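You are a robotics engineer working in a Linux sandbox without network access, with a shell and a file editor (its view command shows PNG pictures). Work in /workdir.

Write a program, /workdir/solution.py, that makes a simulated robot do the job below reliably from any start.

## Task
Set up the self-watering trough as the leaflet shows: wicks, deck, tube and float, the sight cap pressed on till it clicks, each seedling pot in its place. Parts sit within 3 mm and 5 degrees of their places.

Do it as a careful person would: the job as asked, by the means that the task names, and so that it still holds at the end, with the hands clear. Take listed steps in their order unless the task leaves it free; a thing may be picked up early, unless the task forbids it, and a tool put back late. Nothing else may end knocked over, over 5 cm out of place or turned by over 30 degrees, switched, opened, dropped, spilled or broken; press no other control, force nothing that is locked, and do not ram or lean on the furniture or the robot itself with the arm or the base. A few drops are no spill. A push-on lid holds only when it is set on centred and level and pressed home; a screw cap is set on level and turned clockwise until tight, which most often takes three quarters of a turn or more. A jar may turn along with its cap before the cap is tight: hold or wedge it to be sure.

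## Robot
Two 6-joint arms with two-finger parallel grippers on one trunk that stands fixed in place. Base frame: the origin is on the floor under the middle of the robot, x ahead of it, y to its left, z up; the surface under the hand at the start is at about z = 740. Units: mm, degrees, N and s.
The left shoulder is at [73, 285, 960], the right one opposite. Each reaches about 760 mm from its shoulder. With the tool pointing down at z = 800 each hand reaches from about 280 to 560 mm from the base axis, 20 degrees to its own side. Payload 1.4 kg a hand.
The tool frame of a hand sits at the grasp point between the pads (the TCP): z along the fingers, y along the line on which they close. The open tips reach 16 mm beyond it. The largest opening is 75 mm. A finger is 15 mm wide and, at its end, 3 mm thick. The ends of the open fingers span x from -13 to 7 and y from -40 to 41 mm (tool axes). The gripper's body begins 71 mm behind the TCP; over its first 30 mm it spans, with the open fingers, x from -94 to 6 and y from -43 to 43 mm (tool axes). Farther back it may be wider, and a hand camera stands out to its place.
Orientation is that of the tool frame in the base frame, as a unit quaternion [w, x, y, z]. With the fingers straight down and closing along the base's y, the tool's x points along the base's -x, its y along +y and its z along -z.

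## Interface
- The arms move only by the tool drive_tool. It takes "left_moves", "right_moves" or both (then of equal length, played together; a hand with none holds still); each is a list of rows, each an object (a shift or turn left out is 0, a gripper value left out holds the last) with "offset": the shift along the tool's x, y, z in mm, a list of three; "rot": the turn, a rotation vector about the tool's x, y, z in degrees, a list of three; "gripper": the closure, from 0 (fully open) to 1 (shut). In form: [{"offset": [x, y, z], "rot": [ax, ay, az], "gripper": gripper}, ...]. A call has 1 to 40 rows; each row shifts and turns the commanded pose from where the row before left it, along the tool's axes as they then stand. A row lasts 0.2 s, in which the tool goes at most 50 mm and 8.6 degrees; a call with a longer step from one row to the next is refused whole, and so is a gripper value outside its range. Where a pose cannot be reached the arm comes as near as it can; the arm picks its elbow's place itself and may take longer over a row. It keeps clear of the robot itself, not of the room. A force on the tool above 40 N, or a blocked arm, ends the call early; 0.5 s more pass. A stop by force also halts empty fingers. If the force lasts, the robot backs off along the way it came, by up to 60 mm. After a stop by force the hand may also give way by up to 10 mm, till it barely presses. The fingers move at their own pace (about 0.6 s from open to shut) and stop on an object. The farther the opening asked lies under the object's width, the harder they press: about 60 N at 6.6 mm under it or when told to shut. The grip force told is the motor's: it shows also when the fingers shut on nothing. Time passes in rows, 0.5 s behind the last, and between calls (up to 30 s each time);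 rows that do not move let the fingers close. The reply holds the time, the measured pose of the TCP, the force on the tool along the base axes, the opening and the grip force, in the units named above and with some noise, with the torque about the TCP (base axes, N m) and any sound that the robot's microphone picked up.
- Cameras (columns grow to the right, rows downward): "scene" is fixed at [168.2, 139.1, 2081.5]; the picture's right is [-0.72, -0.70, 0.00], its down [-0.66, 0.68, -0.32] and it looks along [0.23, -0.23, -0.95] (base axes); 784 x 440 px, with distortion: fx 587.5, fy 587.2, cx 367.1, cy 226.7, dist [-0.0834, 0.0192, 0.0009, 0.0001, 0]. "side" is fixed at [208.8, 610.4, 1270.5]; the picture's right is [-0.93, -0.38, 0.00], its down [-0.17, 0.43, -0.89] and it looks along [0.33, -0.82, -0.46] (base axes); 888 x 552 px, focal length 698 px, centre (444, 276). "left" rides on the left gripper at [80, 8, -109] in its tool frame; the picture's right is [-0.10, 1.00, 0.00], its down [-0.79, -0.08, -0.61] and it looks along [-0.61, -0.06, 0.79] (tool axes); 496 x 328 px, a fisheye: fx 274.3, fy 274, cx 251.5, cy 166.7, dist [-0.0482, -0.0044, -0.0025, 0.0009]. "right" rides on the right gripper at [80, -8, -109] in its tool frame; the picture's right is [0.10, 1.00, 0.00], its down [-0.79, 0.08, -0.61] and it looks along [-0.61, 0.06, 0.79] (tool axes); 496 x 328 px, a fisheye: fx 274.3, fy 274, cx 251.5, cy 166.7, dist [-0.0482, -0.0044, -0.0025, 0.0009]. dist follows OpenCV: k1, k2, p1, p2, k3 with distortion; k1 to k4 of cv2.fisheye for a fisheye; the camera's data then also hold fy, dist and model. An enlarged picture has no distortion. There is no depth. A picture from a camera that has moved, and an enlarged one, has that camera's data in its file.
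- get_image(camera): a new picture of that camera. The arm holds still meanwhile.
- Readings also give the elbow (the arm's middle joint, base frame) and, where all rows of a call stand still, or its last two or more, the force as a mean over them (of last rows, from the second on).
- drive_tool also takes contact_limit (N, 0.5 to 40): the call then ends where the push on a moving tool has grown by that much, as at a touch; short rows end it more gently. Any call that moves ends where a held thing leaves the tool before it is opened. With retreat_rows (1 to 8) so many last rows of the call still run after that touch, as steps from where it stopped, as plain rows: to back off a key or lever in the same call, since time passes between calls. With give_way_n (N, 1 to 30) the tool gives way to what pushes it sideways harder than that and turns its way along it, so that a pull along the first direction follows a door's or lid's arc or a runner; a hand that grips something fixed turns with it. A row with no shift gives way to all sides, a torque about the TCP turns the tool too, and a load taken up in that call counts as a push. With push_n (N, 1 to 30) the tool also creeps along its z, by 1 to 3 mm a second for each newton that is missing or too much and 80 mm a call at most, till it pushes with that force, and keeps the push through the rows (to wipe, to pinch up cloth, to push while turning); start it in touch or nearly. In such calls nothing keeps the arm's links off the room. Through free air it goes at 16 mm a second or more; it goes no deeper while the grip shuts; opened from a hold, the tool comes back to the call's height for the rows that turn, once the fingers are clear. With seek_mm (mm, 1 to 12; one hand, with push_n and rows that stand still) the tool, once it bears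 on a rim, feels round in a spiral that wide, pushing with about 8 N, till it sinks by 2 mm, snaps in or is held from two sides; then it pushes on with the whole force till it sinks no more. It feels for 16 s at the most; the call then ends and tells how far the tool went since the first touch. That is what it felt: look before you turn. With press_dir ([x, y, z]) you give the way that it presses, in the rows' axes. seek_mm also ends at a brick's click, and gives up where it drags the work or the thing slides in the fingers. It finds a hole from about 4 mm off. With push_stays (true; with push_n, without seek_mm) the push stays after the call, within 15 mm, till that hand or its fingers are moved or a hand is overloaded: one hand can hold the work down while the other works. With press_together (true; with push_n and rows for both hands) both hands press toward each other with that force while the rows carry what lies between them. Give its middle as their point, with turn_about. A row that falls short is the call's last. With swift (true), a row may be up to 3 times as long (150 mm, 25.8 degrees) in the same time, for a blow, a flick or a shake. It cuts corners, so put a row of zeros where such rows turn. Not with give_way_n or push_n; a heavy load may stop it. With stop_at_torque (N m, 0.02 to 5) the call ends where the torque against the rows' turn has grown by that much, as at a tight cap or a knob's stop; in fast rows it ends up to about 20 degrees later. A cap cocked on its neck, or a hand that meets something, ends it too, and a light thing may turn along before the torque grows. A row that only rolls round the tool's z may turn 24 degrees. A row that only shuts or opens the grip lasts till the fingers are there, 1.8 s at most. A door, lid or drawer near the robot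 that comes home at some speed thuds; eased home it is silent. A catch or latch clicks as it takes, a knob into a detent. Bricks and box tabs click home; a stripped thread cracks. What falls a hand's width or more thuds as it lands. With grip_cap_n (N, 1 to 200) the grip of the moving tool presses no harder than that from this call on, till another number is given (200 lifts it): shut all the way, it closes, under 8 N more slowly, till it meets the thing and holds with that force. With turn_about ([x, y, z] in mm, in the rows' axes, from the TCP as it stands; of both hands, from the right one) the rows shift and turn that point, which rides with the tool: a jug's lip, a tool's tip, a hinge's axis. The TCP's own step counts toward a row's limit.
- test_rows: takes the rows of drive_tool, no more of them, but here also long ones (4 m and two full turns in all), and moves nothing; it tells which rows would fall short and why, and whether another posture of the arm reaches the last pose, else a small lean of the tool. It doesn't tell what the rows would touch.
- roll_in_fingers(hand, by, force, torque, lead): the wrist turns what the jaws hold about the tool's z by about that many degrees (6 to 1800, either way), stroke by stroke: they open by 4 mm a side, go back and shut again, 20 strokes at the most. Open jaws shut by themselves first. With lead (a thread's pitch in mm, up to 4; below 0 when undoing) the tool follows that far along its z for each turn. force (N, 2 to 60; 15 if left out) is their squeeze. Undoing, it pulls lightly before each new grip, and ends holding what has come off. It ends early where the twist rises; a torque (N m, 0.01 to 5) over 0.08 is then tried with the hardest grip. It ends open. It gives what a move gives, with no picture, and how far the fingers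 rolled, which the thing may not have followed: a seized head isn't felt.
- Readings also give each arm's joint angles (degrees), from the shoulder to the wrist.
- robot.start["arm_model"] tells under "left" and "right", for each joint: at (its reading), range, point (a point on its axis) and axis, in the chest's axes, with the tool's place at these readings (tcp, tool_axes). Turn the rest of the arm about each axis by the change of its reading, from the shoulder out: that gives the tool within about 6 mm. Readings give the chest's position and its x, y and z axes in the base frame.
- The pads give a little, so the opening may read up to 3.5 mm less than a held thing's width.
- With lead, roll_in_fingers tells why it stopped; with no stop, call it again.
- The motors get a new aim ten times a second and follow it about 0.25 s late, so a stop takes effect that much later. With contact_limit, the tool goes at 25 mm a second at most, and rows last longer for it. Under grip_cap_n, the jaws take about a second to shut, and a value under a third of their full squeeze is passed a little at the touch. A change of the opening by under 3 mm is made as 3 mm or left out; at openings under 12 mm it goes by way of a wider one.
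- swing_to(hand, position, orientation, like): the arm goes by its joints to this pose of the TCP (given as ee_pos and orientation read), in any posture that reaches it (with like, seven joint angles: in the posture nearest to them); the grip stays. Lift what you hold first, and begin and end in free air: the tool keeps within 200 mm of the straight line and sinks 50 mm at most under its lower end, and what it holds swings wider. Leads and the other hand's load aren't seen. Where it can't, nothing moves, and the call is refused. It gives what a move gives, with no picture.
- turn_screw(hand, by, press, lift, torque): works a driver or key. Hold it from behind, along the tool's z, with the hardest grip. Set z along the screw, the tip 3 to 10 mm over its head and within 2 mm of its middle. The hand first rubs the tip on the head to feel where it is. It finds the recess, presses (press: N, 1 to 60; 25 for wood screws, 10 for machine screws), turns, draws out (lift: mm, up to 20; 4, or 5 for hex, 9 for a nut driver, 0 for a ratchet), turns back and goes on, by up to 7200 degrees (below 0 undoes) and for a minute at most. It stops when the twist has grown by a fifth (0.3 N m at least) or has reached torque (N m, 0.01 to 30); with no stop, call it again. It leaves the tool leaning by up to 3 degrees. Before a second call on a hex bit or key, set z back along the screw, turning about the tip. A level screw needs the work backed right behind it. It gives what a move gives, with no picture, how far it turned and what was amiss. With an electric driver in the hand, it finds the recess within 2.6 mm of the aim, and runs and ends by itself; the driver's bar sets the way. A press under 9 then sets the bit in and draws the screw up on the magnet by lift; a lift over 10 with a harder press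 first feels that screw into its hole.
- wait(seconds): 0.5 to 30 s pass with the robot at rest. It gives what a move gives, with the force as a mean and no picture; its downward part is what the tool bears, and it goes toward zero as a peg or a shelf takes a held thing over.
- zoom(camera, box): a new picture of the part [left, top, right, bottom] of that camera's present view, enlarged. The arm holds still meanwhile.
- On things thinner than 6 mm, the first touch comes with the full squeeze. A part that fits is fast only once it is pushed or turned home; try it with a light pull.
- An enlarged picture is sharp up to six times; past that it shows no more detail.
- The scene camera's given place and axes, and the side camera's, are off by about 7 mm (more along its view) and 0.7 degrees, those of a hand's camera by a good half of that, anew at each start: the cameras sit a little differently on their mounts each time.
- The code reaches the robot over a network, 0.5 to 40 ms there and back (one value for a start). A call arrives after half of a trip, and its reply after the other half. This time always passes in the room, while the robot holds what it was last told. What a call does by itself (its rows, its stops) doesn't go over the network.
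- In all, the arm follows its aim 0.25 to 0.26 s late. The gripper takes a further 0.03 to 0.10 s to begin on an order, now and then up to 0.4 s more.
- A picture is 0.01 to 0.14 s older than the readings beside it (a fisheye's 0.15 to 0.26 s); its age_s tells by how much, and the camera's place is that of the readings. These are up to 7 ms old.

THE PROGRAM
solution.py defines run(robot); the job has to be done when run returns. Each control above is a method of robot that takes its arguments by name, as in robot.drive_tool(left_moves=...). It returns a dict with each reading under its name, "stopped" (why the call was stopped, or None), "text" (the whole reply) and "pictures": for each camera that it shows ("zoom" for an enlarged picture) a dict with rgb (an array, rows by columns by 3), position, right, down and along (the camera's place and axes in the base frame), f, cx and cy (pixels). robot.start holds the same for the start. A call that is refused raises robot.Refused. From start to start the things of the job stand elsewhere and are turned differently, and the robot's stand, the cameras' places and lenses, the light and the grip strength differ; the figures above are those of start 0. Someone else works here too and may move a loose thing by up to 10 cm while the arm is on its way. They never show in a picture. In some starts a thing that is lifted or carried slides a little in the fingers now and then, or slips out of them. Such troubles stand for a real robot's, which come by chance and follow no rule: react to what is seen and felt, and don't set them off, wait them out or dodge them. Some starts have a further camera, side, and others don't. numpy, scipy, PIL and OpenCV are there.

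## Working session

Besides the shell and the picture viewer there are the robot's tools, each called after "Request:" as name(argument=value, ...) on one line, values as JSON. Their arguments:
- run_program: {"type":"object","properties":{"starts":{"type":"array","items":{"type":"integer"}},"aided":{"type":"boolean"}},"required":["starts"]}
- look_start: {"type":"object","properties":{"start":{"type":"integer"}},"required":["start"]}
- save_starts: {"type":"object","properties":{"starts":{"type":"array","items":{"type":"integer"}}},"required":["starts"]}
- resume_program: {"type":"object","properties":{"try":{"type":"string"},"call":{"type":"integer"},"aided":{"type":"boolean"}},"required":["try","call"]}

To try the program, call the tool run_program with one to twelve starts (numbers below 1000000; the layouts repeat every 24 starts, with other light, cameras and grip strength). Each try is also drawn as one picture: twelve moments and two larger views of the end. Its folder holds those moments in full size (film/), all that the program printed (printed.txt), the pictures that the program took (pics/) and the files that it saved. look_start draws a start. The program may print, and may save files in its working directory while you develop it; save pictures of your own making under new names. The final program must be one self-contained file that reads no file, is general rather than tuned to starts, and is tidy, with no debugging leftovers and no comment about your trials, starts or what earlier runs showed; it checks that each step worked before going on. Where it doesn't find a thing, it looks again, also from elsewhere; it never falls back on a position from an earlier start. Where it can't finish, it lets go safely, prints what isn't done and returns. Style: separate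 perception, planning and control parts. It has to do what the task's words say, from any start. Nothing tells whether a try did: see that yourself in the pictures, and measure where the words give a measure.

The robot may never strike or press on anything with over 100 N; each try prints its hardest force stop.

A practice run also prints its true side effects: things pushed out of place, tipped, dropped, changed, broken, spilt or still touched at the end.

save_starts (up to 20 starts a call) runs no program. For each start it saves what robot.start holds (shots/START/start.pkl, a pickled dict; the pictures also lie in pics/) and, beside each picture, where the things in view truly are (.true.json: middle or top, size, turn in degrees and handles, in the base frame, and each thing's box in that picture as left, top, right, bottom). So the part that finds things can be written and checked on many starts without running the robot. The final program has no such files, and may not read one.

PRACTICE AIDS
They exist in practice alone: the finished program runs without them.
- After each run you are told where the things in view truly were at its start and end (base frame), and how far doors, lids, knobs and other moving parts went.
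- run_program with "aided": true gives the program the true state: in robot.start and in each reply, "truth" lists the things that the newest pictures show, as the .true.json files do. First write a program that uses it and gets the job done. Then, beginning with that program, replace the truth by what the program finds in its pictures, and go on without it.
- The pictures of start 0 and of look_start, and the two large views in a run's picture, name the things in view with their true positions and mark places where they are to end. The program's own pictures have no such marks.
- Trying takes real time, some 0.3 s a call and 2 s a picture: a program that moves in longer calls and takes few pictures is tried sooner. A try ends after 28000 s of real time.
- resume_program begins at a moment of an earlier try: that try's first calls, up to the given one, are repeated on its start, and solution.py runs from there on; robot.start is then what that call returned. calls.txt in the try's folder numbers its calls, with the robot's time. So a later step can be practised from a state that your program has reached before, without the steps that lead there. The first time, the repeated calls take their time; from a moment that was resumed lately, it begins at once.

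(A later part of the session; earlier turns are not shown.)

Request:
run_program(starts=[341317,263272,264257,457434,495741,315238])

```text
start 341317: the program ran to its end; ended at 551 s after 348 calls; force stops 0; side effects: none; picture: runs/045_start341317/film.png
truly, at the start (base frame, mm): watering trough middle [559.0, -11.0, 771.0], turned -119.0 degrees; clay wick middle [378.0, -293.0, 758.0], turned 162.0 degrees; clay wick middle [535.0, -247.0, 758.0], turned 92.0 degrees; clay wick middle [375.0, -242.0, 758.0], turned 57.0 degrees; pot deck middle [510.0, 262.0, 754.0], turned -177.0 degrees; level tube middle [377.0, -411.0, 775.0], turned 167.0 degrees; level float middle [396.0, -121.0, 789.0], turned -98.0 degrees; pink seedling pot middle [604.0, -385.0, 787.0], turned -92.0 degrees; yellow seedling pot middle [646.0, -238.0, 787.0], turned -94.0 degrees; blue seedling pot middle [443.0, -290.0, 787.0], turned 160.0 degrees; sight cap middle [407.0, 123.0, 755.0], turned -113.0 degrees; valve wheel middle [398.0, -515.0, 753.0], turned -90.0 degrees; parts block middle [402.0, -79.0, 748.0], turned -98.0 degrees; pressure gauge middle [408.0, -600.0, 755.0], turned -65.0 degrees; filter screen middle [488.0, -465.0, 757.0], turned -90.0 degrees; filter bowl middle [583.0, -480.0, 767.0], turned -90.0 degrees
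truly, at the end (base frame, mm): watering trough middle [559.0, -11.0, 771.0], turned -119.0 degrees; clay wick middle [578.0, 24.0, 766.0], turned -137.0 degrees; clay wick middle [605.0, 75.0, 766.0], turned 132.0 degrees; clay wick middle [540.0, -47.0, 766.0], turned 76.0 degrees; pot deck middle [558.0, -11.0, 804.0], turned -118.0 degrees; level tube middle [512.0, -97.0, 783.0], turned -140.0 degrees; level float middle [513.0, -96.0, 792.0], turned -100.0 degrees; pink seedling pot middle [605.0, 75.0, 812.0], turned -81.0 degrees; yellow seedling pot middle [577.0, 23.0, 812.0], turned -63.0 degrees; blue seedling pot middle [539.0, -46.0, 812.0], turned -161.0 degrees; sight cap middle [512.0, -97.0, 835.0], turned 137.0 degrees; valve wheel middle [398.0, -515.0, 753.0], turned -90.0 degrees; pressure gauge middle [408.0, -600.0, 755.0], turned -65.0 degrees; plant carton right bottom flap middle [386.0, 685.0, 744.0], turned to -0.0 degrees (shut 90.0, open 0.0); plant carton back bottom flap middle [382.0, 720.0, 751.0], turned to 0.0 degrees (shut 90.0, open 0.0)
truly, parts that move: plant carton right bottom flap turns from 90 (shut) to 0 (open) degrees: -0 at the start, -0 to -0 on the way, -0 at the end; plant carton back bottom flap turns from 90 (shut) to 0 (open) degrees: 0 at the start, 0 to 0 on the way, 0 at the end
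The trough is set up.

start 263272: the program ran to its end; ended at 482 s after 326 calls; force stops 0; side effects: none; picture: runs/045_start263272/film.png
truly, at the start (base frame, mm): watering trough middle [523.0, -150.0, 771.0], turned -87.0 degrees; clay wick middle [231.0, -172.0, 758.0], turned -25.0 degrees; clay wick middle [380.0, -97.0, 758.0], turned 170.0 degrees; clay wick middle [250.0, -220.0, 758.0], turned -100.0 degrees; pot deck middle [405.0, 130.0, 754.0], turned -136.0 degrees; level tube middle [330.0, -303.0, 775.0], turned 180.0 degrees; level float middle [321.0, -168.0, 789.0], turned -92.0 degrees; pink seedling pot middle [416.0, -433.0, 787.0], turned -54.0 degrees; yellow seedling pot middle [544.0, -382.0, 787.0], turned 28.0 degrees; blue seedling pot middle [413.0, -259.0, 787.0], turned 29.0 degrees; sight cap middle [406.0, -181.0, 755.0], turned 123.0 degrees; parts block middle [323.0, -125.0, 748.0], turned -92.0 degrees; filter screen middle [388.0, -565.0, 757.0], turned -90.0 degrees; address label middle [413.0, 390.0, 815.0], turned -90.0 degrees; valve wheel middle [298.0, -615.0, 753.0], turned -90.0 degrees; filter bowl middle [483.0, -580.0, 767.0], turned -90.0 degrees
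truly, at the end (base frame, mm): watering trough middle [523.0, -150.0, 771.0], turned -87.0 degrees; clay wick middle [525.0, -191.0, 766.0], turned -106.0 degrees; clay wick middle [517.0, -52.0, 766.0], turned 171.0 degrees; clay wick middle [521.0, -110.0, 766.0], turned -150.0 degrees; pot deck middle [522.0, -150.0, 804.0], turned -87.0 degrees; level tube middle [528.0, -248.0, 783.0], turned -172.0 degrees; level float middle [528.0, -248.0, 792.0], turned -109.0 degrees; pink seedling pot middle [517.0, -52.0, 812.0], turned 46.0 degrees; yellow seedling pot middle [519.0, -110.0, 812.0], turned 98.0 degrees; blue seedling pot middle [524.0, -189.0, 812.0], turned 89.0 degrees; sight cap middle [528.0, -248.0, 835.0], turned -149.0 degrees; plant carton back bottom flap middle [282.0, 620.0, 751.0], turned to 0.0 degrees (shut 90.0, open 0.0); plant carton right bottom flap middle [286.0, 585.0, 744.0], turned to -0.0 degrees (shut 90.0, open 0.0); valve wheel middle [298.0, -615.0, 753.0], turned -90.0 degrees; pressure gauge middle [308.0, -700.0, 755.0], turned -65.0 degrees; plant carton back wall middle [376.0, 620.0, 751.0], turned to 178.0 degrees (shut 90.0, open 0.0)
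truly, parts that move: plant carton back bottom flap turns from 90 (shut) to 0 (open) degrees: 0 at the start, 0 to 0 on the way, 0 at the end; plant carton right bottom flap turns from 90 (shut) to 0 (open) degrees: -0 at the start, -0 to -0 on the way, -0 at the end; plant carton right wall turns from 90 (shut) to 0 (open) degrees: 2 at the start, 2 to 2 on the way, 2 at the end; plant carton back wall turns from 90 (shut) to 0 (open) degrees: 178 at the start, 178 to 178 on the way, 178 at the end
The trough is set up.

start 264257: the program ran to its end; ended at 531 s after 353 calls; force stops 0; side effects: none; picture: runs/045_start264257/film.png
truly, at the start (base frame, mm): watering trough middle [580.0, -103.0, 771.0], turned -95.0 degrees; clay wick middle [480.0, -30.0, 758.0], turned -87.0 degrees; clay wick middle [492.0, -82.0, 758.0], turned 146.0 degrees; clay wick middle [674.0, -178.0, 758.0], turned -100.0 degrees; pot deck middle [509.0, 217.0, 754.0], turned 76.0 degrees; level tube middle [471.0, -155.0, 775.0], turned 101.0 degrees; level float middle [408.0, -113.0, 789.0], turned -90.0 degrees; pink seedling pot middle [582.0, -387.0, 787.0], turned -135.0 degrees; yellow seedling pot middle [485.0, -313.0, 787.0], turned 10.0 degrees; blue seedling pot middle [374.0, -335.0, 787.0], turned 66.0 degrees; sight cap middle [345.0, 35.0, 755.0], turned -56.0 degrees; parts block middle [408.0, -70.0, 748.0], turned -90.0 degrees; filter screen middle [488.0, -515.0, 757.0], turned -90.0 degrees; valve wheel middle [398.0, -565.0, 753.0], turned -90.0 degrees; filter bowl middle [583.0, -530.0, 767.0], turned -90.0 degrees; pressure gauge middle [408.0, -650.0, 755.0], turned -65.0 degrees
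truly, at the end (base frame, mm): watering trough middle [580.0, -103.0, 771.0], turned -95.0 degrees; clay wick middle [576.0, -143.0, 766.0], turned -97.0 degrees; clay wick middle [584.0, -62.0, 766.0], turned 122.0 degrees; clay wick middle [589.0, -5.0, 766.0], turned -139.0 degrees; pot deck middle [579.0, -103.0, 804.0], turned -95.0 degrees; level tube middle [571.0, -201.0, 783.0], turned 89.0 degrees; level float middle [571.0, -200.0, 792.0], turned -109.0 degrees; pink seedling pot middle [587.0, -5.0, 812.0], turned -94.0 degrees; yellow seedling pot middle [583.0, -62.0, 812.0], turned 161.0 degrees; blue seedling pot middle [575.0, -144.0, 812.0], turned 147.0 degrees; sight cap middle [571.0, -201.0, 835.0], turned -168.0 degrees; valve wheel middle [398.0, -565.0, 753.0], turned -90.0 degrees; plant carton right bottom flap middle [386.0, 635.0, 744.0], turned to -0.0 degrees (shut 90.0, open 0.0); plant carton back bottom flap middle [382.0, 670.0, 751.0], turned to 0.0 degrees (shut 90.0, open 0.0); pressure gauge middle [408.0, -650.0, 755.0], turned -65.0 degrees
truly, parts that move: plant carton back bottom flap turns from 90 (shut) to 0 (open) degrees: 0 at the start, 0 to 0 on the way, 0 at the end; plant carton right bottom flap turns from 90 (shut) to 0 (open) degrees: -0 at the start, -0 to -0 on the way, -0 at the end
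Trouble: the yellow pot slipped out of the fingers
The trough is set up.

start 457434: the program ran to its end; ended at 508 s after 351 calls; force stops 0; side effects: none; picture: runs/045_start457434/film.png
truly, at the start (base frame, mm): watering trough middle [615.0, -338.0, 771.0], turned -91.0 degrees; clay wick middle [456.0, -266.0, 758.0], turned 141.0 degrees; clay wick middle [621.0, -116.0, 758.0], turned -123.0 degrees; clay wick middle [323.0, -169.0, 758.0], turned -3.0 degrees; pot deck middle [525.0, 66.0, 754.0], turned 43.0 degrees; level tube middle [474.0, -96.0, 775.0], turned -38.0 degrees; level float middle [399.0, -273.0, 789.0], turned -85.0 degrees; pink seedling pot middle [411.0, -439.0, 787.0], turned 30.0 degrees; yellow seedling pot middle [499.0, -508.0, 787.0], turned -170.0 degrees; blue seedling pot middle [581.0, -606.0, 787.0], turned 113.0 degrees; sight cap middle [371.0, -546.0, 755.0], turned -59.0 degrees; address label middle [513.0, 290.0, 815.0], turned -90.0 degrees; plant carton right bottom flap middle [386.0, 485.0, 744.0], turned to -0.0 degrees (shut 90.0, open 0.0); plant carton back bottom flap middle [382.0, 520.0, 751.0], turned to 0.0 degrees (shut 90.0, open 0.0); parts block middle [395.0, -230.0, 748.0], turned -85.0 degrees; label feeder middle [539.0, 290.0, 777.0], turned -90.0 degrees
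truly, at the end (base frame, mm): watering trough middle [615.0, -338.0, 771.0], turned -91.0 degrees; clay wick middle [616.0, -240.0, 766.0], turned -137.0 degrees; clay wick middle [614.0, -377.0, 766.0], turned -143.0 degrees; clay wick middle [615.0, -297.0, 766.0], turned -33.0 degrees; pot deck middle [614.0, -337.0, 804.0], turned -91.0 degrees; level tube middle [615.0, -435.0, 783.0], turned -78.0 degrees; level float middle [614.0, -435.0, 792.0], turned -101.0 degrees; pink seedling pot middle [616.0, -239.0, 812.0], turned 8.0 degrees; yellow seedling pot middle [616.0, -296.0, 812.0], turned 150.0 degrees; blue seedling pot middle [613.0, -376.0, 812.0], turned 80.0 degrees; sight cap middle [615.0, -435.0, 835.0], turned -114.0 degrees; plant carton back bottom flap middle [382.0, 520.0, 751.0], turned to 0.0 degrees (shut 90.0, open 0.0); plant carton right bottom flap middle [386.0, 485.0, 744.0], turned to -0.0 degrees (shut 90.0, open 0.0); plant carton front bottom flap middle [382.0, 670.0, 742.0], turned to 0.0 degrees (shut 90.0, open 0.0); plant carton left bottom flap middle [386.0, 705.0, 748.0], turned to 0.0 degrees (shut 90.0, open 0.0); valve wheel middle [398.0, -715.0, 753.0], turned -90.0 degrees
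truly, parts that move: plant carton right bottom flap turns from 90 (shut) to 0 (open) degrees: -0 at the start, -0 to -0 on the way, -0 at the end; plant carton back bottom flap turns from 90 (shut) to 0 (open) degrees: 0 at the start, 0 to 0 on the way, 0 at the end; plant carton front bottom flap turns from 90 (shut) to 0 (open) degrees: 0 at the start, 0 to 0 on the way, 0 at the end; plant carton left bottom flap turns from 90 (shut) to 0 (open) degrees: 0 at the start, 0 to 0 on the way, 0 at the end; plant carton right wall turns from 90 (shut) to 0 (open) degrees: 2 at the start, 2 to 2 on the way, 2 at the end; plant carton right top flap turns from 90 (shut) to 0 (open) degrees: -0 at the start, -0 to -0 on the way, -0 at the end
Trouble: the sight cap slipped out of the fingers
The trough is set up.

start 495741: the program ran to its end; ended at 495 s after 338 calls; force stops 0; side effects: none; picture: runs/045_start495741/film.png
truly, at the start (base frame, mm): watering trough middle [588.0, -140.0, 771.0], turned -90.0 degrees; clay wick middle [478.0, -48.0, 758.0], turned 115.0 degrees; clay wick middle [326.0, -171.0, 758.0], turned -164.0 degrees; clay wick middle [573.0, -304.0, 758.0], turned 23.0 degrees; pot deck middle [499.0, 184.0, 754.0], turned 117.0 degrees; level tube middle [681.0, -329.0, 775.0], turned 58.0 degrees; level float middle [383.0, -123.0, 789.0], turned -98.0 degrees; pink seedling pot middle [491.0, -125.0, 787.0], turned 131.0 degrees; yellow seedling pot middle [411.0, -281.0, 787.0], turned 139.0 degrees; blue seedling pot middle [423.0, -519.0, 787.0], turned -42.0 degrees; sight cap middle [669.0, -257.0, 755.0], turned -118.0 degrees; parts block middle [389.0, -80.0, 748.0], turned -98.0 degrees; filter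 screen middle [488.0, -565.0, 757.0], turned -90.0 degrees; valve wheel middle [398.0, -615.0, 753.0], turned -90.0 degrees
truly, at the end (base frame, mm): watering trough middle [588.0, -140.0, 771.0], turned -90.0 degrees; clay wick middle [588.0, -101.0, 766.0], turned 115.0 degrees; clay wick middle [587.0, -181.0, 766.0], turned 156.0 degrees; clay wick middle [588.0, -41.0, 766.0], turned -46.0 degrees; pot deck middle [588.0, -140.0, 804.0], turned -90.0 degrees; level tube middle [588.0, -238.0, 783.0], turned 87.0 degrees; level float middle [587.0, -238.0, 792.0], turned -120.0 degrees; pink seedling pot middle [589.0, -42.0, 812.0], turned 155.0 degrees; yellow seedling pot middle [587.0, -100.0, 812.0], turned -161.0 degrees; blue seedling pot middle [588.0, -179.0, 812.0], turned 59.0 degrees; sight cap middle [588.0, -238.0, 835.0], turned 178.0 degrees; plant carton back bottom flap middle [382.0, 620.0, 751.0], turned to 0.0 degrees (shut 90.0, open 0.0); plant carton right bottom flap middle [386.0, 585.0, 744.0], turned to -0.0 degrees (shut 90.0, open 0.0); valve wheel middle [398.0, -615.0, 753.0], turned -90.0 degrees; pressure gauge middle [408.0, -700.0, 755.0], turned -65.0 degrees
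truly, parts that move: plant carton back bottom flap turns from 90 (shut) to 0 (open) degrees: 0 at the start, 0 to 0 on the way, 0 at the end; plant carton right bottom flap turns from 90 (shut) to 0 (open) degrees: -0 at the start, -0 to -0 on the way, -0 at the end; plant carton right wall turns from 90 (shut) to 0 (open) degrees: 2 at the start, 2 to 2 on the way, 2 at the end
Trouble: the pink pot may have been moved
The trough is set up.

start 315238: the program ran to its end; ended at 548 s after 346 calls; force stops 0; side effects: none; picture: runs/045_start315238/film.png
truly, at the start (base frame, mm): watering trough middle [488.0, -240.0, 771.0], turned -90.0 degrees; clay wick middle [260.0, -388.0, 758.0], turned 62.0 degrees; clay wick middle [420.0, -227.0, 758.0], turned -177.0 degrees; clay wick middle [219.0, -141.0, 758.0], turned -130.0 degrees; pot deck middle [395.0, 2.0, 754.0], turned -170.0 degrees; level tube middle [260.0, -333.0, 775.0], turned -87.0 degrees; level float middle [355.0, -244.0, 789.0], turned -89.0 degrees; pink seedling pot middle [340.0, -387.0, 787.0], turned 2.0 degrees; yellow seedling pot middle [603.0, -571.0, 787.0], turned -146.0 degrees; blue seedling pot middle [307.0, -504.0, 787.0], turned 108.0 degrees; sight cap middle [575.0, -317.0, 755.0], turned 94.0 degrees; parts block middle [354.0, -201.0, 748.0], turned -89.0 degrees; address label middle [413.0, 290.0, 815.0], turned -90.0 degrees; filter screen middle [388.0, -665.0, 757.0], turned -90.0 degrees; valve wheel middle [298.0, -715.0, 753.0], turned -90.0 degrees; label feeder middle [439.0, 290.0, 777.0], turned -90.0 degrees
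truly, at the end (base frame, mm): watering trough middle [488.0, -240.0, 771.0], turned -90.0 degrees; clay wick middle [488.0, -141.0, 766.0], turned 151.0 degrees; clay wick middle [488.0, -279.0, 766.0], turned -168.0 degrees; clay wick middle [487.0, -200.0, 766.0], turned -41.0 degrees; pot deck middle [487.0, -239.0, 804.0], turned -90.0 degrees; level tube middle [487.0, -338.0, 783.0], turned -84.0 degrees; level float middle [488.0, -338.0, 792.0], turned -109.0 degrees; pink seedling pot middle [487.0, -140.0, 812.0], turned 72.0 degrees; yellow seedling pot middle [487.0, -198.0, 812.0], turned -57.0 degrees; blue seedling pot middle [486.0, -278.0, 812.0], turned -152.0 degrees; sight cap middle [487.0, -338.0, 835.0], turned 170.0 degrees; plant carton back bottom flap middle [282.0, 520.0, 751.0], turned to 0.0 degrees (shut 90.0, open 0.0); plant carton right bottom flap middle [286.0, 485.0, 744.0], turned to -0.0 degrees (shut 90.0, open 0.0); valve wheel middle [298.0, -715.0, 753.0], turned -90.0 degrees; plant carton left bottom flap middle [286.0, 705.0, 748.0], turned to 0.0 degrees (shut 90.0, open 0.0); plant carton back wall middle [376.0, 520.0, 751.0], turned to 178.0 degrees (shut 90.0, open 0.0)
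truly, parts that move: plant carton back bottom flap turns from 90 (shut) to 0 (open) degrees: 0 at the start, 0 to 0 on the way, 0 at the end; plant carton right bottom flap turns from 90 (shut) to 0 (open) degrees: -0 at the start, -0 to -0 on the way, -0 at the end; plant carton left bottom flap turns from 90 (shut) to 0 (open) degrees: 0 at the start, 0 to 0 on the way, 0 at the end; plant carton back wall turns from 90 (shut) to 0 (open) degrees: 178 at the start, 178 to 178 on the way, 178 at the end
The trough is set up.
```

```bash
cd /workdir && python3 - <<'E'
import re,glob,numpy as np
rows=[]
for f in sorted(glob.glob('runs/04[0-5]_*/out.txt')):
    last={}
    for l in open(f):
        m=re.search(r'sits c\d+ -> True (.*?) rel \[(.*?)\] off',l)
        if m: last.setdefault(m.group(1),[]).append(np.array(m.group(2).split(),float))
    if 'deck' in last:
        rows.append((f.split('/')[1],last))
for name in ('deck','pink pot','yellow pot','blue pot','tube','sight cap','wick','float'):
    v=np.array([x for _,l in rows for x in l.get(name,[])])
    if len(v):
        o=np.hypot(v[:,0],v[:,1]); print(name,len(v),'mean',v.mean(0).round(2),'sd',v.std(0).round(2),'off pct',np.percentile(o,[10,50,90,100]).round(2))
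print(set(k for _,l in rows for k in l))
E
grep -n "class Seat" -A62 src/f_plan.py; grep -n "rel" dev/log.py
```

```text
deck 36 mean [1.05 0.11 0.07] sd [0.78 0.74 0.73] off pct [0.53 1.47 2.09 2.68]
pink pot 70 mean [ 0.43 -0.01 -0.11] sd [0.59 0.78 0.37] off pct [0.25 0.91 1.62 2.44]
yellow pot 70 mean [ 0.64  0.11 -0.31] sd [0.62 0.62 0.35] off pct [0.5  1.04 1.49 2.01]
blue pot 70 mean [ 0.31  0.17 -0.33] sd [0.56 0.64 0.33] off pct [0.4  0.89 1.27 1.89]
tube 36 mean [ 0.   -0.09 -0.43] sd [0.29 0.25 0.15] off pct [0.17 0.29 0.63 0.79]
sight cap 70 mean [ 0.06 -0.27  0.04] sd [0.46 0.53 0.37] off pct [0.29 0.59 1.12 2.05]
wick 108 mean [-0.27 -0.16 -0.23] sd [0.31 0.5  0.23] off pct [0.29 0.52 0.97 1.86]
float 36 mean [-0.06  0.42 -0.11] sd [0.44 0.87 0.12] off pct [0.21 0.64 1.6  2.43]
{'deck', 'yellow pot', 'pink pot', 'blue pot', 'wick', 'tube', 'sight cap', 'float'}
71:class Seat:
72-    """A part's place in the thing that guides it there.
73-
74-    `gates` are the heights over that place at which the part's foot meets an opening, of which one may be `snug`;
75-    `drops` are the heights at which it may be let go, each with a penalty.
76-    """
77-
78-    def __init__(self, guide, x, z, gates, rise, play, drops, snug=None):
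79-        self.guide, self.local, self.gates, self.snug = guide, frame(None, (x, 0, z)), gates, snug
80-        self.rise, self.play, self.drops = rise, play, drops
81-
82-    @property
83-    def pose(self):
84-        return self.guide.pose @ self.local
85-
86-    def sites(self):
87-        return [Site(shifted(self.pose, drop * UP), self.rise - drop, self.play, penalty, self, drop)
88-                for drop, penalty in self.drops]
89-
90-    def outline(self, thing):
91-        """Points round the held part and what shows the place that it is to enter."""
92-        if self.guide.kind is TROUGH:
93-            return self.guide.corners
94-        mouth = [apply(self.pose, ring_points(thing.kind.radius + 12, self.gates[0] + dz, n=8)) for dz in (-20, 0)]
95-        return np.vstack([thing.corners, *mouth])
96-
97-    def offset(self, thing):
98-        """How far the part's foot, or either end of a long part, is off to the side."""
99-        feet = np.array([(0, 0, 0)] if thing.kind.round else [(-125, 0, 0), (125, 0, 0)])
100-        return np.hypot(*(apply(inv(self.pose) @ thing.pose, feet) - feet).T[:2]).max()
101-
102-    def lean(self, thing):
103-        return angle_between(self.pose[:3, 2], thing.pose[:3, 2])
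104-
105-    def height(self, thing):
106-        return (inv(self.pose) @ thing.pose)[2, 3]
107-
108-    def holds(self, thing):
109-        """Whether the part sits in this place."""
110-        middle = apply(inv(self.pose) @ thing.pose, thing.kind.shape.centre) - thing.kind.shape.centre
111-        return np.linalg.norm(middle) < 3.0 and self.lean(thing) < (5.0 if thing.kind.round else 1.5)
112-
113-
114-class Hop:
115-    """One pick and place: the hand, its grasp, the two sites and the tool's poses there."""
116-
117-    def __init__(self, hand, grasp, source, target, take, leave):
118-        self.hand, self.grasp = hand, grasp
119-        self.source, self.target, self.take, self.leave = source, target, take, leave
120-
121-
122-def opening(grasp, site):
123-    """The gap between the fingers as they come to a site or leave it."""
124-    return min(grasp.width + 2 * site.play, FULL_GAP)
125-
126-
127-def hold_costs(room, arm, poses, gap, rise):
128-    """How awkward each of the tool poses is, from 0 to infinity (blocked or out of reach)."""
129-    cost = np.full(poses.shape[:-2], np.inf)
130-    q, slack = arm.solve(poses)
131-    slack = np.minimum(slack, arm.solve(shifted(poses, np.multiply.outer(rise, UP)))[1])
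132-    roll = np.arcsin(np.clip(poses[..., 2, 1], -1, 1)) / DEG
133-    ok = (slack > 2.5) & (poses[..., 2, 2] < -0.3) & (np.abs(roll) < 30)
39:def _rel(seat,thing):
40:    T=inv(seat.pose)@thing.pose; return f"rel {seat.pose[:3,:3]@T[:3,3]} off {seat.offset(thing):.2f} lean {seat.lean(thing):.1f}"
45:_trace(Handler,'look_in',None,lambda s,h,se:_rel(se,h.held))
46:_trace(Handler,'lower',None,lambda s,h,se,z,w=0:f"to {z} w{w} {_rel(se,h.held)} F {h.force}")
48:_trace(Handler,'sits',None,lambda s,h,v,t:f"{t.kind.name} {_rel(t.place,t)}")
52:_trace(Handler,'release',lambda s,h,si:f"F {h.force}")
```

View /workdir/start0/pics/000_scene.png

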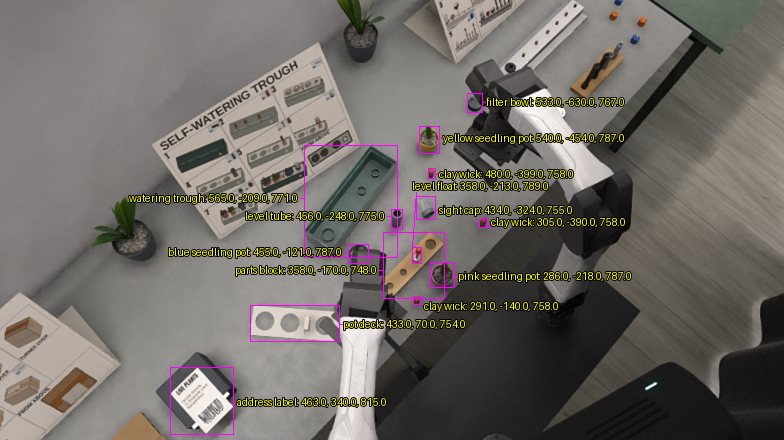

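```bash
cd /workdir && for r in 045_start315238 045_start457434 043_start974324 044_start331834; do echo == $r; awk '/deck\/held/{f=1} f{print} /sits.*deck/{if(f) exit}' runs/$r/out.txt | grep -v "settle\|m- " | tail -16 | cut -c1-160; done
```

```text
== 045_start315238
  m58 c144 deck/loose True n216 found 1.00 score 0.77 sur 2 d [-1.36  0.29  1.3 ] lean 0.3 at [378.  22. 741.]
   take c146 -> None gap 11.5 slip [-0.   -0.93  1.34  0.13  0.    0.  ]
CHECKPOINT 146 advance
  m59 c148 deck/held True n219 found 0.98 score 0.80 sur 1 d [ 1.15  0.1  -0.14] lean 0.2 at [ 491. -242.  813.]
insert [c148 464s] az 0 tilt 14 at [ 489. -242.  837.] drop 0 gap 11.5
  m60 c149 trough/loose True n132 found 0.80 score 0.60 sur 1 d [ 0.58 -1.07 -0.96] lean 0.1 at [ 491. -241.  740.]
  m61 c151 trough/loose True n76 found 0.89 score 0.69 sur 0 d [0.31 0.07 0.02] lean 0.1 at [ 491. -241.  740.]
  m62 c151 deck/held True n219 found 0.97 score 0.79 sur 0 d [0.05 0.05 0.03] lean 0.0 at [ 491. -241.  804.]
   look_in c151 -> None rel [ 0.01  0.05 14.09] off 0.27 lean 0.2
   lower c152 -> True to 6 w0 rel [-0.79  0.03  6.46] off 0.91 lean 0.1 F [ 0.   0.3 -0.2]
   lower c153 -> True to 0 w0 rel [ 0.42 -0.23  0.6 ] off 0.56 lean 0.1 F [ 1.9 -0.1  1.5]
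release [c153 474s] F [ 1.9 -0.1  1.5]
  m63 c157 deck/seated True n147 found 0.97 score 0.82 sur 1 d [ 1.01  0.02 -0.89] lean 0.3 at [ 491. -242.  790.]
  m64 c157 trough/loose True n102 found 0.89 score 0.57 sur 9 d [-0.89  0.8  -1.66] lean 0.2 at [ 491. -241.  740.]
  m65 c157 deck/seated True n177 found 0.98 score 0.83 sur 1 d [-0.09 -0.14  0.35] lean 0.1 at [ 492. -242.  791.]
   sits c157 -> True deck rel [ 1.01 -0.9   1.21] off 1.54 lean 0.2
== 045_start457434
  m40 c130 deck/loose True n134 found 0.99 score 0.74 sur 1 d [0.17 0.02 1.32] lean 0.2 at [473.   2. 740.]
   take c133 -> None gap 11.5 slip [-0.    0.75 -1.21  0.15  0.   -0.  ]
CHECKPOINT 133 advance
  m41 c135 deck/held True n222 found 0.95 score 0.76 sur 2 d [-0.83  0.03  1.39] lean 0.3 at [ 613. -338.  814.]
insert [c135 416s] az -1 tilt 29 at [ 608. -338.  839.] drop 0 gap 11.5
  m42 c136 trough/loose True n109 found 0.90 score 0.66 sur 1 d [-0.   -2.55 -0.  ] lean 0.2 at [ 616. -339.  740.]
  m43 c138 trough/loose True n33 found 1.00 score 0.72 sur 0 d [ 0.21 -0.09  0.23] lean 0.1 at [ 616. -339.  740.]
  m44 c138 deck/held True n222 found 0.93 score 0.74 sur 0 d [0.07 0.05 0.03] lean 0.0 at [ 615. -339.  804.]
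   look_in c138 -> None rel [-1.08  0.31 14.01] off 1.17 lean 0.4
   lower c139 -> True to 6 w0 rel [-0.49 -0.44  6.07] off 0.76 lean 0.1 F [-1.4 -0.2 -0.6]
   lower c140 -> True to 0 w0 rel [ 0.38 -0.33  2.56] off 0.58 lean 0.2 F [ 0.1  0.1 -0.4]
release [c140 426s] F [ 0.1  0.1 -0.4]
  m45 c144 deck/seated True n162 found 0.96 score 0.82 sur 0 d [-0.38  0.76  0.21] lean 0.1 at [ 616. -339.  790.]
  m46 c144 trough/loose True n169 found 0.79 score 0.56 sur 4 d [-1.42 -0.22  0.59] lean 0.2 at [ 616. -339.  740.]
  m47 c144 deck/seated True n160 found 0.94 score 0.81 sur 1 d [ 0.18 -0.02 -0.19] lean 0.1 at [ 617. -339.  790.]
   sits c144 -> True deck rel [ 1.23  0.16 -0.44] off 1.37 lean 0.1
== 043_start974324
   take c194 -> None gap 11.6 slip [ 0.    1.2   1.25  0.4  -0.   -0.  ]
CHECKPOINT 194 advance
  m69 c196 deck/held True n222 found 1.00 score 0.76 sur 16 d [-0.72  0.04 -4.19] lean 0.1 at [ 658. -155.  807.]
  m70 c198 deck/held True n222 found 0.99 score 0.76 sur 0 d [ 0.02 -0.02 -0.06] lean 0.0 at [ 661. -156.  812.]
insert [c198 754s] az -1 tilt 39 at [ 655. -156.  839.] drop 0 gap 11.4
  m71 c199 trough/loose True n101 found 0.86 score 0.68 sur 2 d [-2.32 -3.62 -0.85] lean 0.6 at [ 662. -156.  740.]
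  m72 c202 trough/loose True n73 found 0.93 score 0.73 sur 1 d [-1.47 -0.55 -0.13] lean 0.2 at [ 662. -156.  740.]
  m73 c202 deck/held True n222 found 0.98 score 0.75 sur 0 d [0.08 0.06 0.05] lean 0.0 at [ 663. -156.  807.]
   look_in c202 -> None rel [ 1.15  0.02 16.83] off 1.24 lean 0.2
   lower c203 -> True to 6 w0 rel [-0.89 -0.82  4.9 ] off 1.33 lean 0.1 F [-0.4 -0.1 -1.5]
   lower c204 -> True to 0 w0 rel [-0.31 -0.61  0.04] off 0.69 lean 0.1 F [-1.3 -0.2 -0.4]
release [c204 771s] F [-1.3 -0.2 -0.4]
  m74 c208 deck/seated True n143 found 0.98 score 0.83 sur 0 d [ 1.38 -1.84  0.33] lean 0.2 at [ 662. -157.  790.]
  m75 c208 trough/loose True n157 found 0.83 score 0.54 sur 8 d [-1.85 -1.05 -0.17] lean 0.4 at [ 662. -157.  740.]
  m76 c208 deck/seated True n144 found 0.97 score 0.82 sur 2 d [ 0.33  0.09 -0.27] lean 0.2 at [ 664. -156.  790.]
   sits c208 -> True deck rel [1.78 1.11 0.08] off 2.19 lean 0.1
== 044_start331834
  m49 c143 deck/loose True n220 found 1.00 score 0.77 sur 3 d [-0.16  1.55  3.08] lean 0.3 at [422. 149. 741.]
   take c145 -> None gap 11.6 slip [ 0.   -0.57  2.5   0.06 -0.    0.  ]
CHECKPOINT 145 advance
  m50 c147 deck/held True n221 found 0.98 score 0.79 sur 1 d [-0.54 -0.3   0.82] lean 0.2 at [ 622. -103.  810.]
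insert [c147 461s] az 29 tilt 34 at [ 617. -106.  831.] drop 0 gap 11.6
  m51 c148 trough/loose True n104 found 0.95 score 0.77 sur 2 d [-1.06 -2.54 -3.06] lean 0.3 at [ 625. -102.  740.]
  m52 c152 trough/loose True n81 found 0.93 score 0.73 sur 1 d [-0.3  -0.82 -1.11] lean 0.1 at [ 625. -102.  740.]
  m53 c152 deck/held True n221 found 0.98 score 0.80 sur 0 d [0.06 0.08 0.03] lean 0.0 at [ 625. -102.  807.]
   look_in c152 -> None rel [ 0.62  0.21 17.15] off 1.06 lean 0.2
   lower c153 -> True to 6 w0 rel [-1.06  0.27  4.61] off 1.10 lean 0.3 F [-4.2 -1.   0.2]
   lower c154 -> True to 0 w0 rel [-0.23  0.26  2.05] off 0.36 lean 0.1 F [ 0.   0.3 -0.6]
release [c154 475s] F [ 0.   0.3 -0.6]
  m54 c158 deck/seated True n159 found 0.96 score 0.83 sur 1 d [-0.37 -0.21 -0.69] lean 0.4 at [ 625. -102.  790.]
  m55 c158 trough/loose True n160 found 0.88 score 0.62 sur 5 d [-1.51  0.51  0.08] lean 0.1 at [ 624. -102.  740.]
  m56 c158 deck/seated True n144 found 0.96 score 0.83 sur 0 d [ 0.15  0.04 -0.09] lean 0.2 at [ 626. -103.  790.]
   sits c158 -> True deck rel [ 1.56 -0.51 -0.01] off 1.90 lean 0.1
```

```bash
cd /workdir && cp -r src cache/src_045 && python3 dev/build.py && python3 dev/lint.py; wc -l solution.py; md5sum solution.py; grep -n -i "open(\|pickle\|truth\|\.json\|imread\|imwrite\|savez\|debug\|trial\|earlier run\|start [0-9]\|todo\|print(" solution.py; sed -n 1,45p solution.py; grep -n "^# [A-Z]" solution.py
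```

```text
2519 lines; longest 120 triple blanks 0
2519 solution.py
7b0ac430a881969d00043b2230547124  solution.py
2010:    def open(self, gap):
2168:            hand.open(gap)
2207:        hand.open(min(hand.gap + 2 * site.play + 1, FULL_GAP))
2407:                hand.open(gap)
2486:            print("Trouble:", trouble)
2510:        print("Not done: " + ", ".join(left) if left else "The trough is set up.")
"""Sets up the self-watering trough: wicks, deck, tube, float, sight cap and seedling pots.

Units are mm, N and s; angles are in degrees where they are named, in radians inside twists.
The file has five parts: geometry and part models, perception, planning, control, and the job.
"""
import copy
import functools
import itertools
import re

import cv2
import numpy as np
from scipy import ndimage
from scipy.spatial import ConvexHull
from scipy.spatial.transform import Rotation

# ======================================================================================
# Geometry
# ======================================================================================

UP = np.array([0.0, 0.0, 1.0])
DEG = np.pi / 180


def unit(v):
    v = np.asarray(v, float)
    return v / np.maximum(np.linalg.norm(v, axis=-1, keepdims=True), 1e-12)


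def rot(v):
    """Rotation matrix of a rotation vector (radians)."""
    return cv2.Rodrigues(np.asarray(v, float))[0]


def about(axis, angle):
    """Rotation matrices about the x (0), y (1) or z (2) axis for an array of angles."""
    angle = np.asarray(angle, float) * DEG
    i, j = (axis + 1) % 3, (axis + 2) % 3
    R = np.zeros(angle.shape + (3, 3))
    R[..., axis, axis] = 1
    R[..., i, i] = R[..., j, j] = np.cos(angle)
    R[..., j, i], R[..., i, j] = np.sin(angle), -np.sin(angle)
    return R


18:# Geometry
329:# Models of the parts and of the hand
579:# Perception: fitting a shape's edges to a picture
772:# Perception: one joint estimate of where the parts, the cameras and the hands truly are
936:# Perception: finding things on the table
1379:# Perception: asking the cameras
1498:# Planning: free space, the hops of a part to its seat, and the arm's ways
1848:# Control: one hand
2018:# Control: taking, carrying and placing parts
2371:# The job
```

```bash
cd /workdir && cat src/e_teyes.py
```

```text
# ======================================================================================
# Perception: asking the cameras
# ======================================================================================

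class Eyes:
    """Takes pictures and brings the bench up to date from them."""

    def __init__(self, robot, bench, hands):
        self.bench, self.belief, self.hands = bench, bench.belief, hands
        self.scene = Camera(robot, "scene", Belief())
        self.overhead = self.last_survey = None

    def survey(self):
        """Looks over the whole table with the scene camera, in tiles that are fine enough for the small parts."""
        n = int(np.clip(np.ceil((self.scene.pose[2, 3] - TABLE) / self.scene.lens["f"] / 1.3), 2, 4))
        tile = self.scene.size / n
        view = plan_view([self.scene.zoom(tile * corner - tile / 30, tile * corner + tile * 31 / 30)
                          for corner in itertools.product(range(n), repeat=2)])
        self.overhead = self.overhead or Node(self.belief, None, view.told, variances((7, 7, 12), 0.7))
        self.last_survey = self.bench.survey(self.overhead, view, [hand.outline() for hand in self.hands])
        self.map_clutter()

    def map_clutter(self):
        self.last_survey.eye = self.overhead.pose
        self.bench.clutter = Clutter(self.last_survey)

    def find_fingers(self, hand):
        """Measures where the hand's camera sits from the outline of the empty fingers."""
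        view = hand.camera.look_at(apply(hand.pose, [(0, 0, 12), (-10, 0, -40)]), hand.gap / 2 + 14)
        fit = fit_shape(view, finger_outline(hand.gap), *self.belief.expect(hand.camera, hand.tool))
        if fit and fit.found > 0.6:
            self.belief.update(hand.camera, hand.tool, fit)
        return bool(fit) and fit.found > 0.6

    def picture(self, hand, things, margin):
        """A picture that shows the things whole."""
        return hand.camera.look_at(np.vstack([t.corners for t in things]), margin)

    def screens(self, hand, thing):
        """What may hide the thing from the hand's camera."""
        back, others = inv(hand.camera.pose), [t for t in self.bench.things if t.state != "lost" and t is not thing]
        doubt = [0.6 + 2 * np.sqrt(np.trace(self.belief.expect(thing, t)[1][:3, :3]) / 3) for t in others]
        return [(hand_shape(round(hand.gap * 2) / 2), back @ hand.pose, 0.8)] + [
            (t.kind.shape, back @ t.pose, min(grow, 3)) for t, grow in zip(others, doubt)
            if np.linalg.norm(t.middle - thing.middle) < 220 + t.kind.radius]

    def in_sight(self, hand, view, thing):
        """How many of the thing's edge samples the picture should show."""
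        return len(Samples(view, thing.kind.shape, inv(hand.camera.pose) @ thing.pose, self.screens(hand, thing)))

    def measure(self, hand, view, thing):
        """Fits the thing in a picture. True: found; False: it isn't there; None: too little of it is in sight.

        While the fit is poor it searches more widely, and also without blur, in which other things' edges mislead less.
        """
        if self.in_sight(hand, view, thing) < 14:
            return None
        screens = self.screens(hand, thing)
        T, covariance = self.belief.expect(hand.camera, thing)
        best = moved = None
        for share, blur, enough in ((0.05, 12, 0.8), (0.05, 2, 0.75), (1, 12, 0.75), (1, 2, 0.6), (12, 12, 1)):
            shaken = share * thing.shake()
            fit = fit_shape(view, thing.kind.shape, T, 1.5 * covariance + shaken, screens, blur)
            if fit and fit.count >= 14 and (not best or fit.score > best.score + 0.04):
                best, moved = fit.blurred(variances(0.08, 0.08)), shaken
            if best and best.found >= enough:
                break
        surprising = best and best.surprise(T, covariance) > 20
        if not best or best.found < (0.5 if surprising or not thing.sighted else 0.4):
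            return False
        if surprising:
            pushed = moved + level_variances(thing.pose, (40, 40, 0), (0, 0, 10))
            explains = best.surprise(T, covariance) - best.surprise(T, covariance + pushed) > 16
            thing.doubt(pushed if thing.state == "loose" and explains else moved)
        self.belief.update(hand.camera, thing, best)
        return True

    def check_ends(self, hand, view, thing):
        """Turns the thing's estimate round if the picture shows it the other way round."""
        shape, screens, turned = thing.kind.shape, self.screens(hand, thing), thing.kind.turned_round(thing.pose)
        T, covariance = self.belief.expect(hand.camera, thing)
        flip, covariance = inv(thing.pose) @ turned, 1.5 * covariance + thing.shake()
        fits = [fit_shape(view, shape, T @ F, adjoint(inv(F)) @ covariance @ adjoint(inv(F)).T, screens)
                for F in (np.eye(4), flip)]
        if all(fits):
            T = fits[0].pose if fits[0].score > fits[1].score else fits[1].pose @ flip
            kept, changed = (fit_shape(view, shape, pose, variances(1, 0.5), screens) for pose in (T, T @ flip))
            if kept and changed and changed.found > 0.6 and changed.score > kept.score + 0.03:
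                thing.rest(turned, 6, 3)

    def search(self, hand, thing, point, within, guesses=()):
        """Looks for a lost thing at some guessed poses, and lying or standing anywhere round a point."""
        kind, view = thing.kind, hand.camera.look_at(ring_points(within + 20, 0, n=8) + point, 15)
        for other in self.bench.neighbours(point, within):
            self.measure(hand, view, self.bench.stand_in(other))
        eye = hand.camera.pose
        screens = [(hand_shape(FULL_GAP), inv(eye) @ hand.pose, 0.8)] + [
            (t.kind.shape, inv(eye) @ t.pose, 1.5) for t in self.bench.standing()]
        rough = sweep(view, eye, kind.shape, fallen_poses(kind), self.bench.perches(kind, point, within),
                      lambda pose, spots: (spots, np.zeros(len(spots))), 3)
        poses, fits = distinct(rough, kind, 3, 21), []
        poses += [kind.turned_round(pose) for pose in poses if kind.two_ended]
        for pose, in_sight in [(pose, 0) for pose in guesses] + [(pose, 0.6) for pose in poses]:
            T, covariance = inv(eye) @ pose, level_variances(pose, (4, 4, 7), (6, 6, 4))
            fit = fit_shape(view, kind.shape, T, covariance, screens)
            clear = fit and fit.count >= 25 and fit.seen > in_sight and fit.found > 0.65 and fit.score > 0.3
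            if (clear and fit.surprise(T, covariance) < 15 and thing.refutations(eye @ fit.pose) < 2
                    and self.bench.fits_with(thing, eye @ fit.pose)):
                fits.append(fit)
        if fits:
            fit = max(fits, key=lambda f: f.score + 0.1 * f.seen)
            thing.put(None, eye @ fit.pose, variances(8, 10))
            thing.state, thing.sighted, thing.concealed = "loose", False, True
            self.belief.update(hand.camera, thing, fit.blurred(variances(1, 1)))
            self.last_survey.explain(kind, thing.pose)
            self.map_clutter()
        return bool(fits)
```

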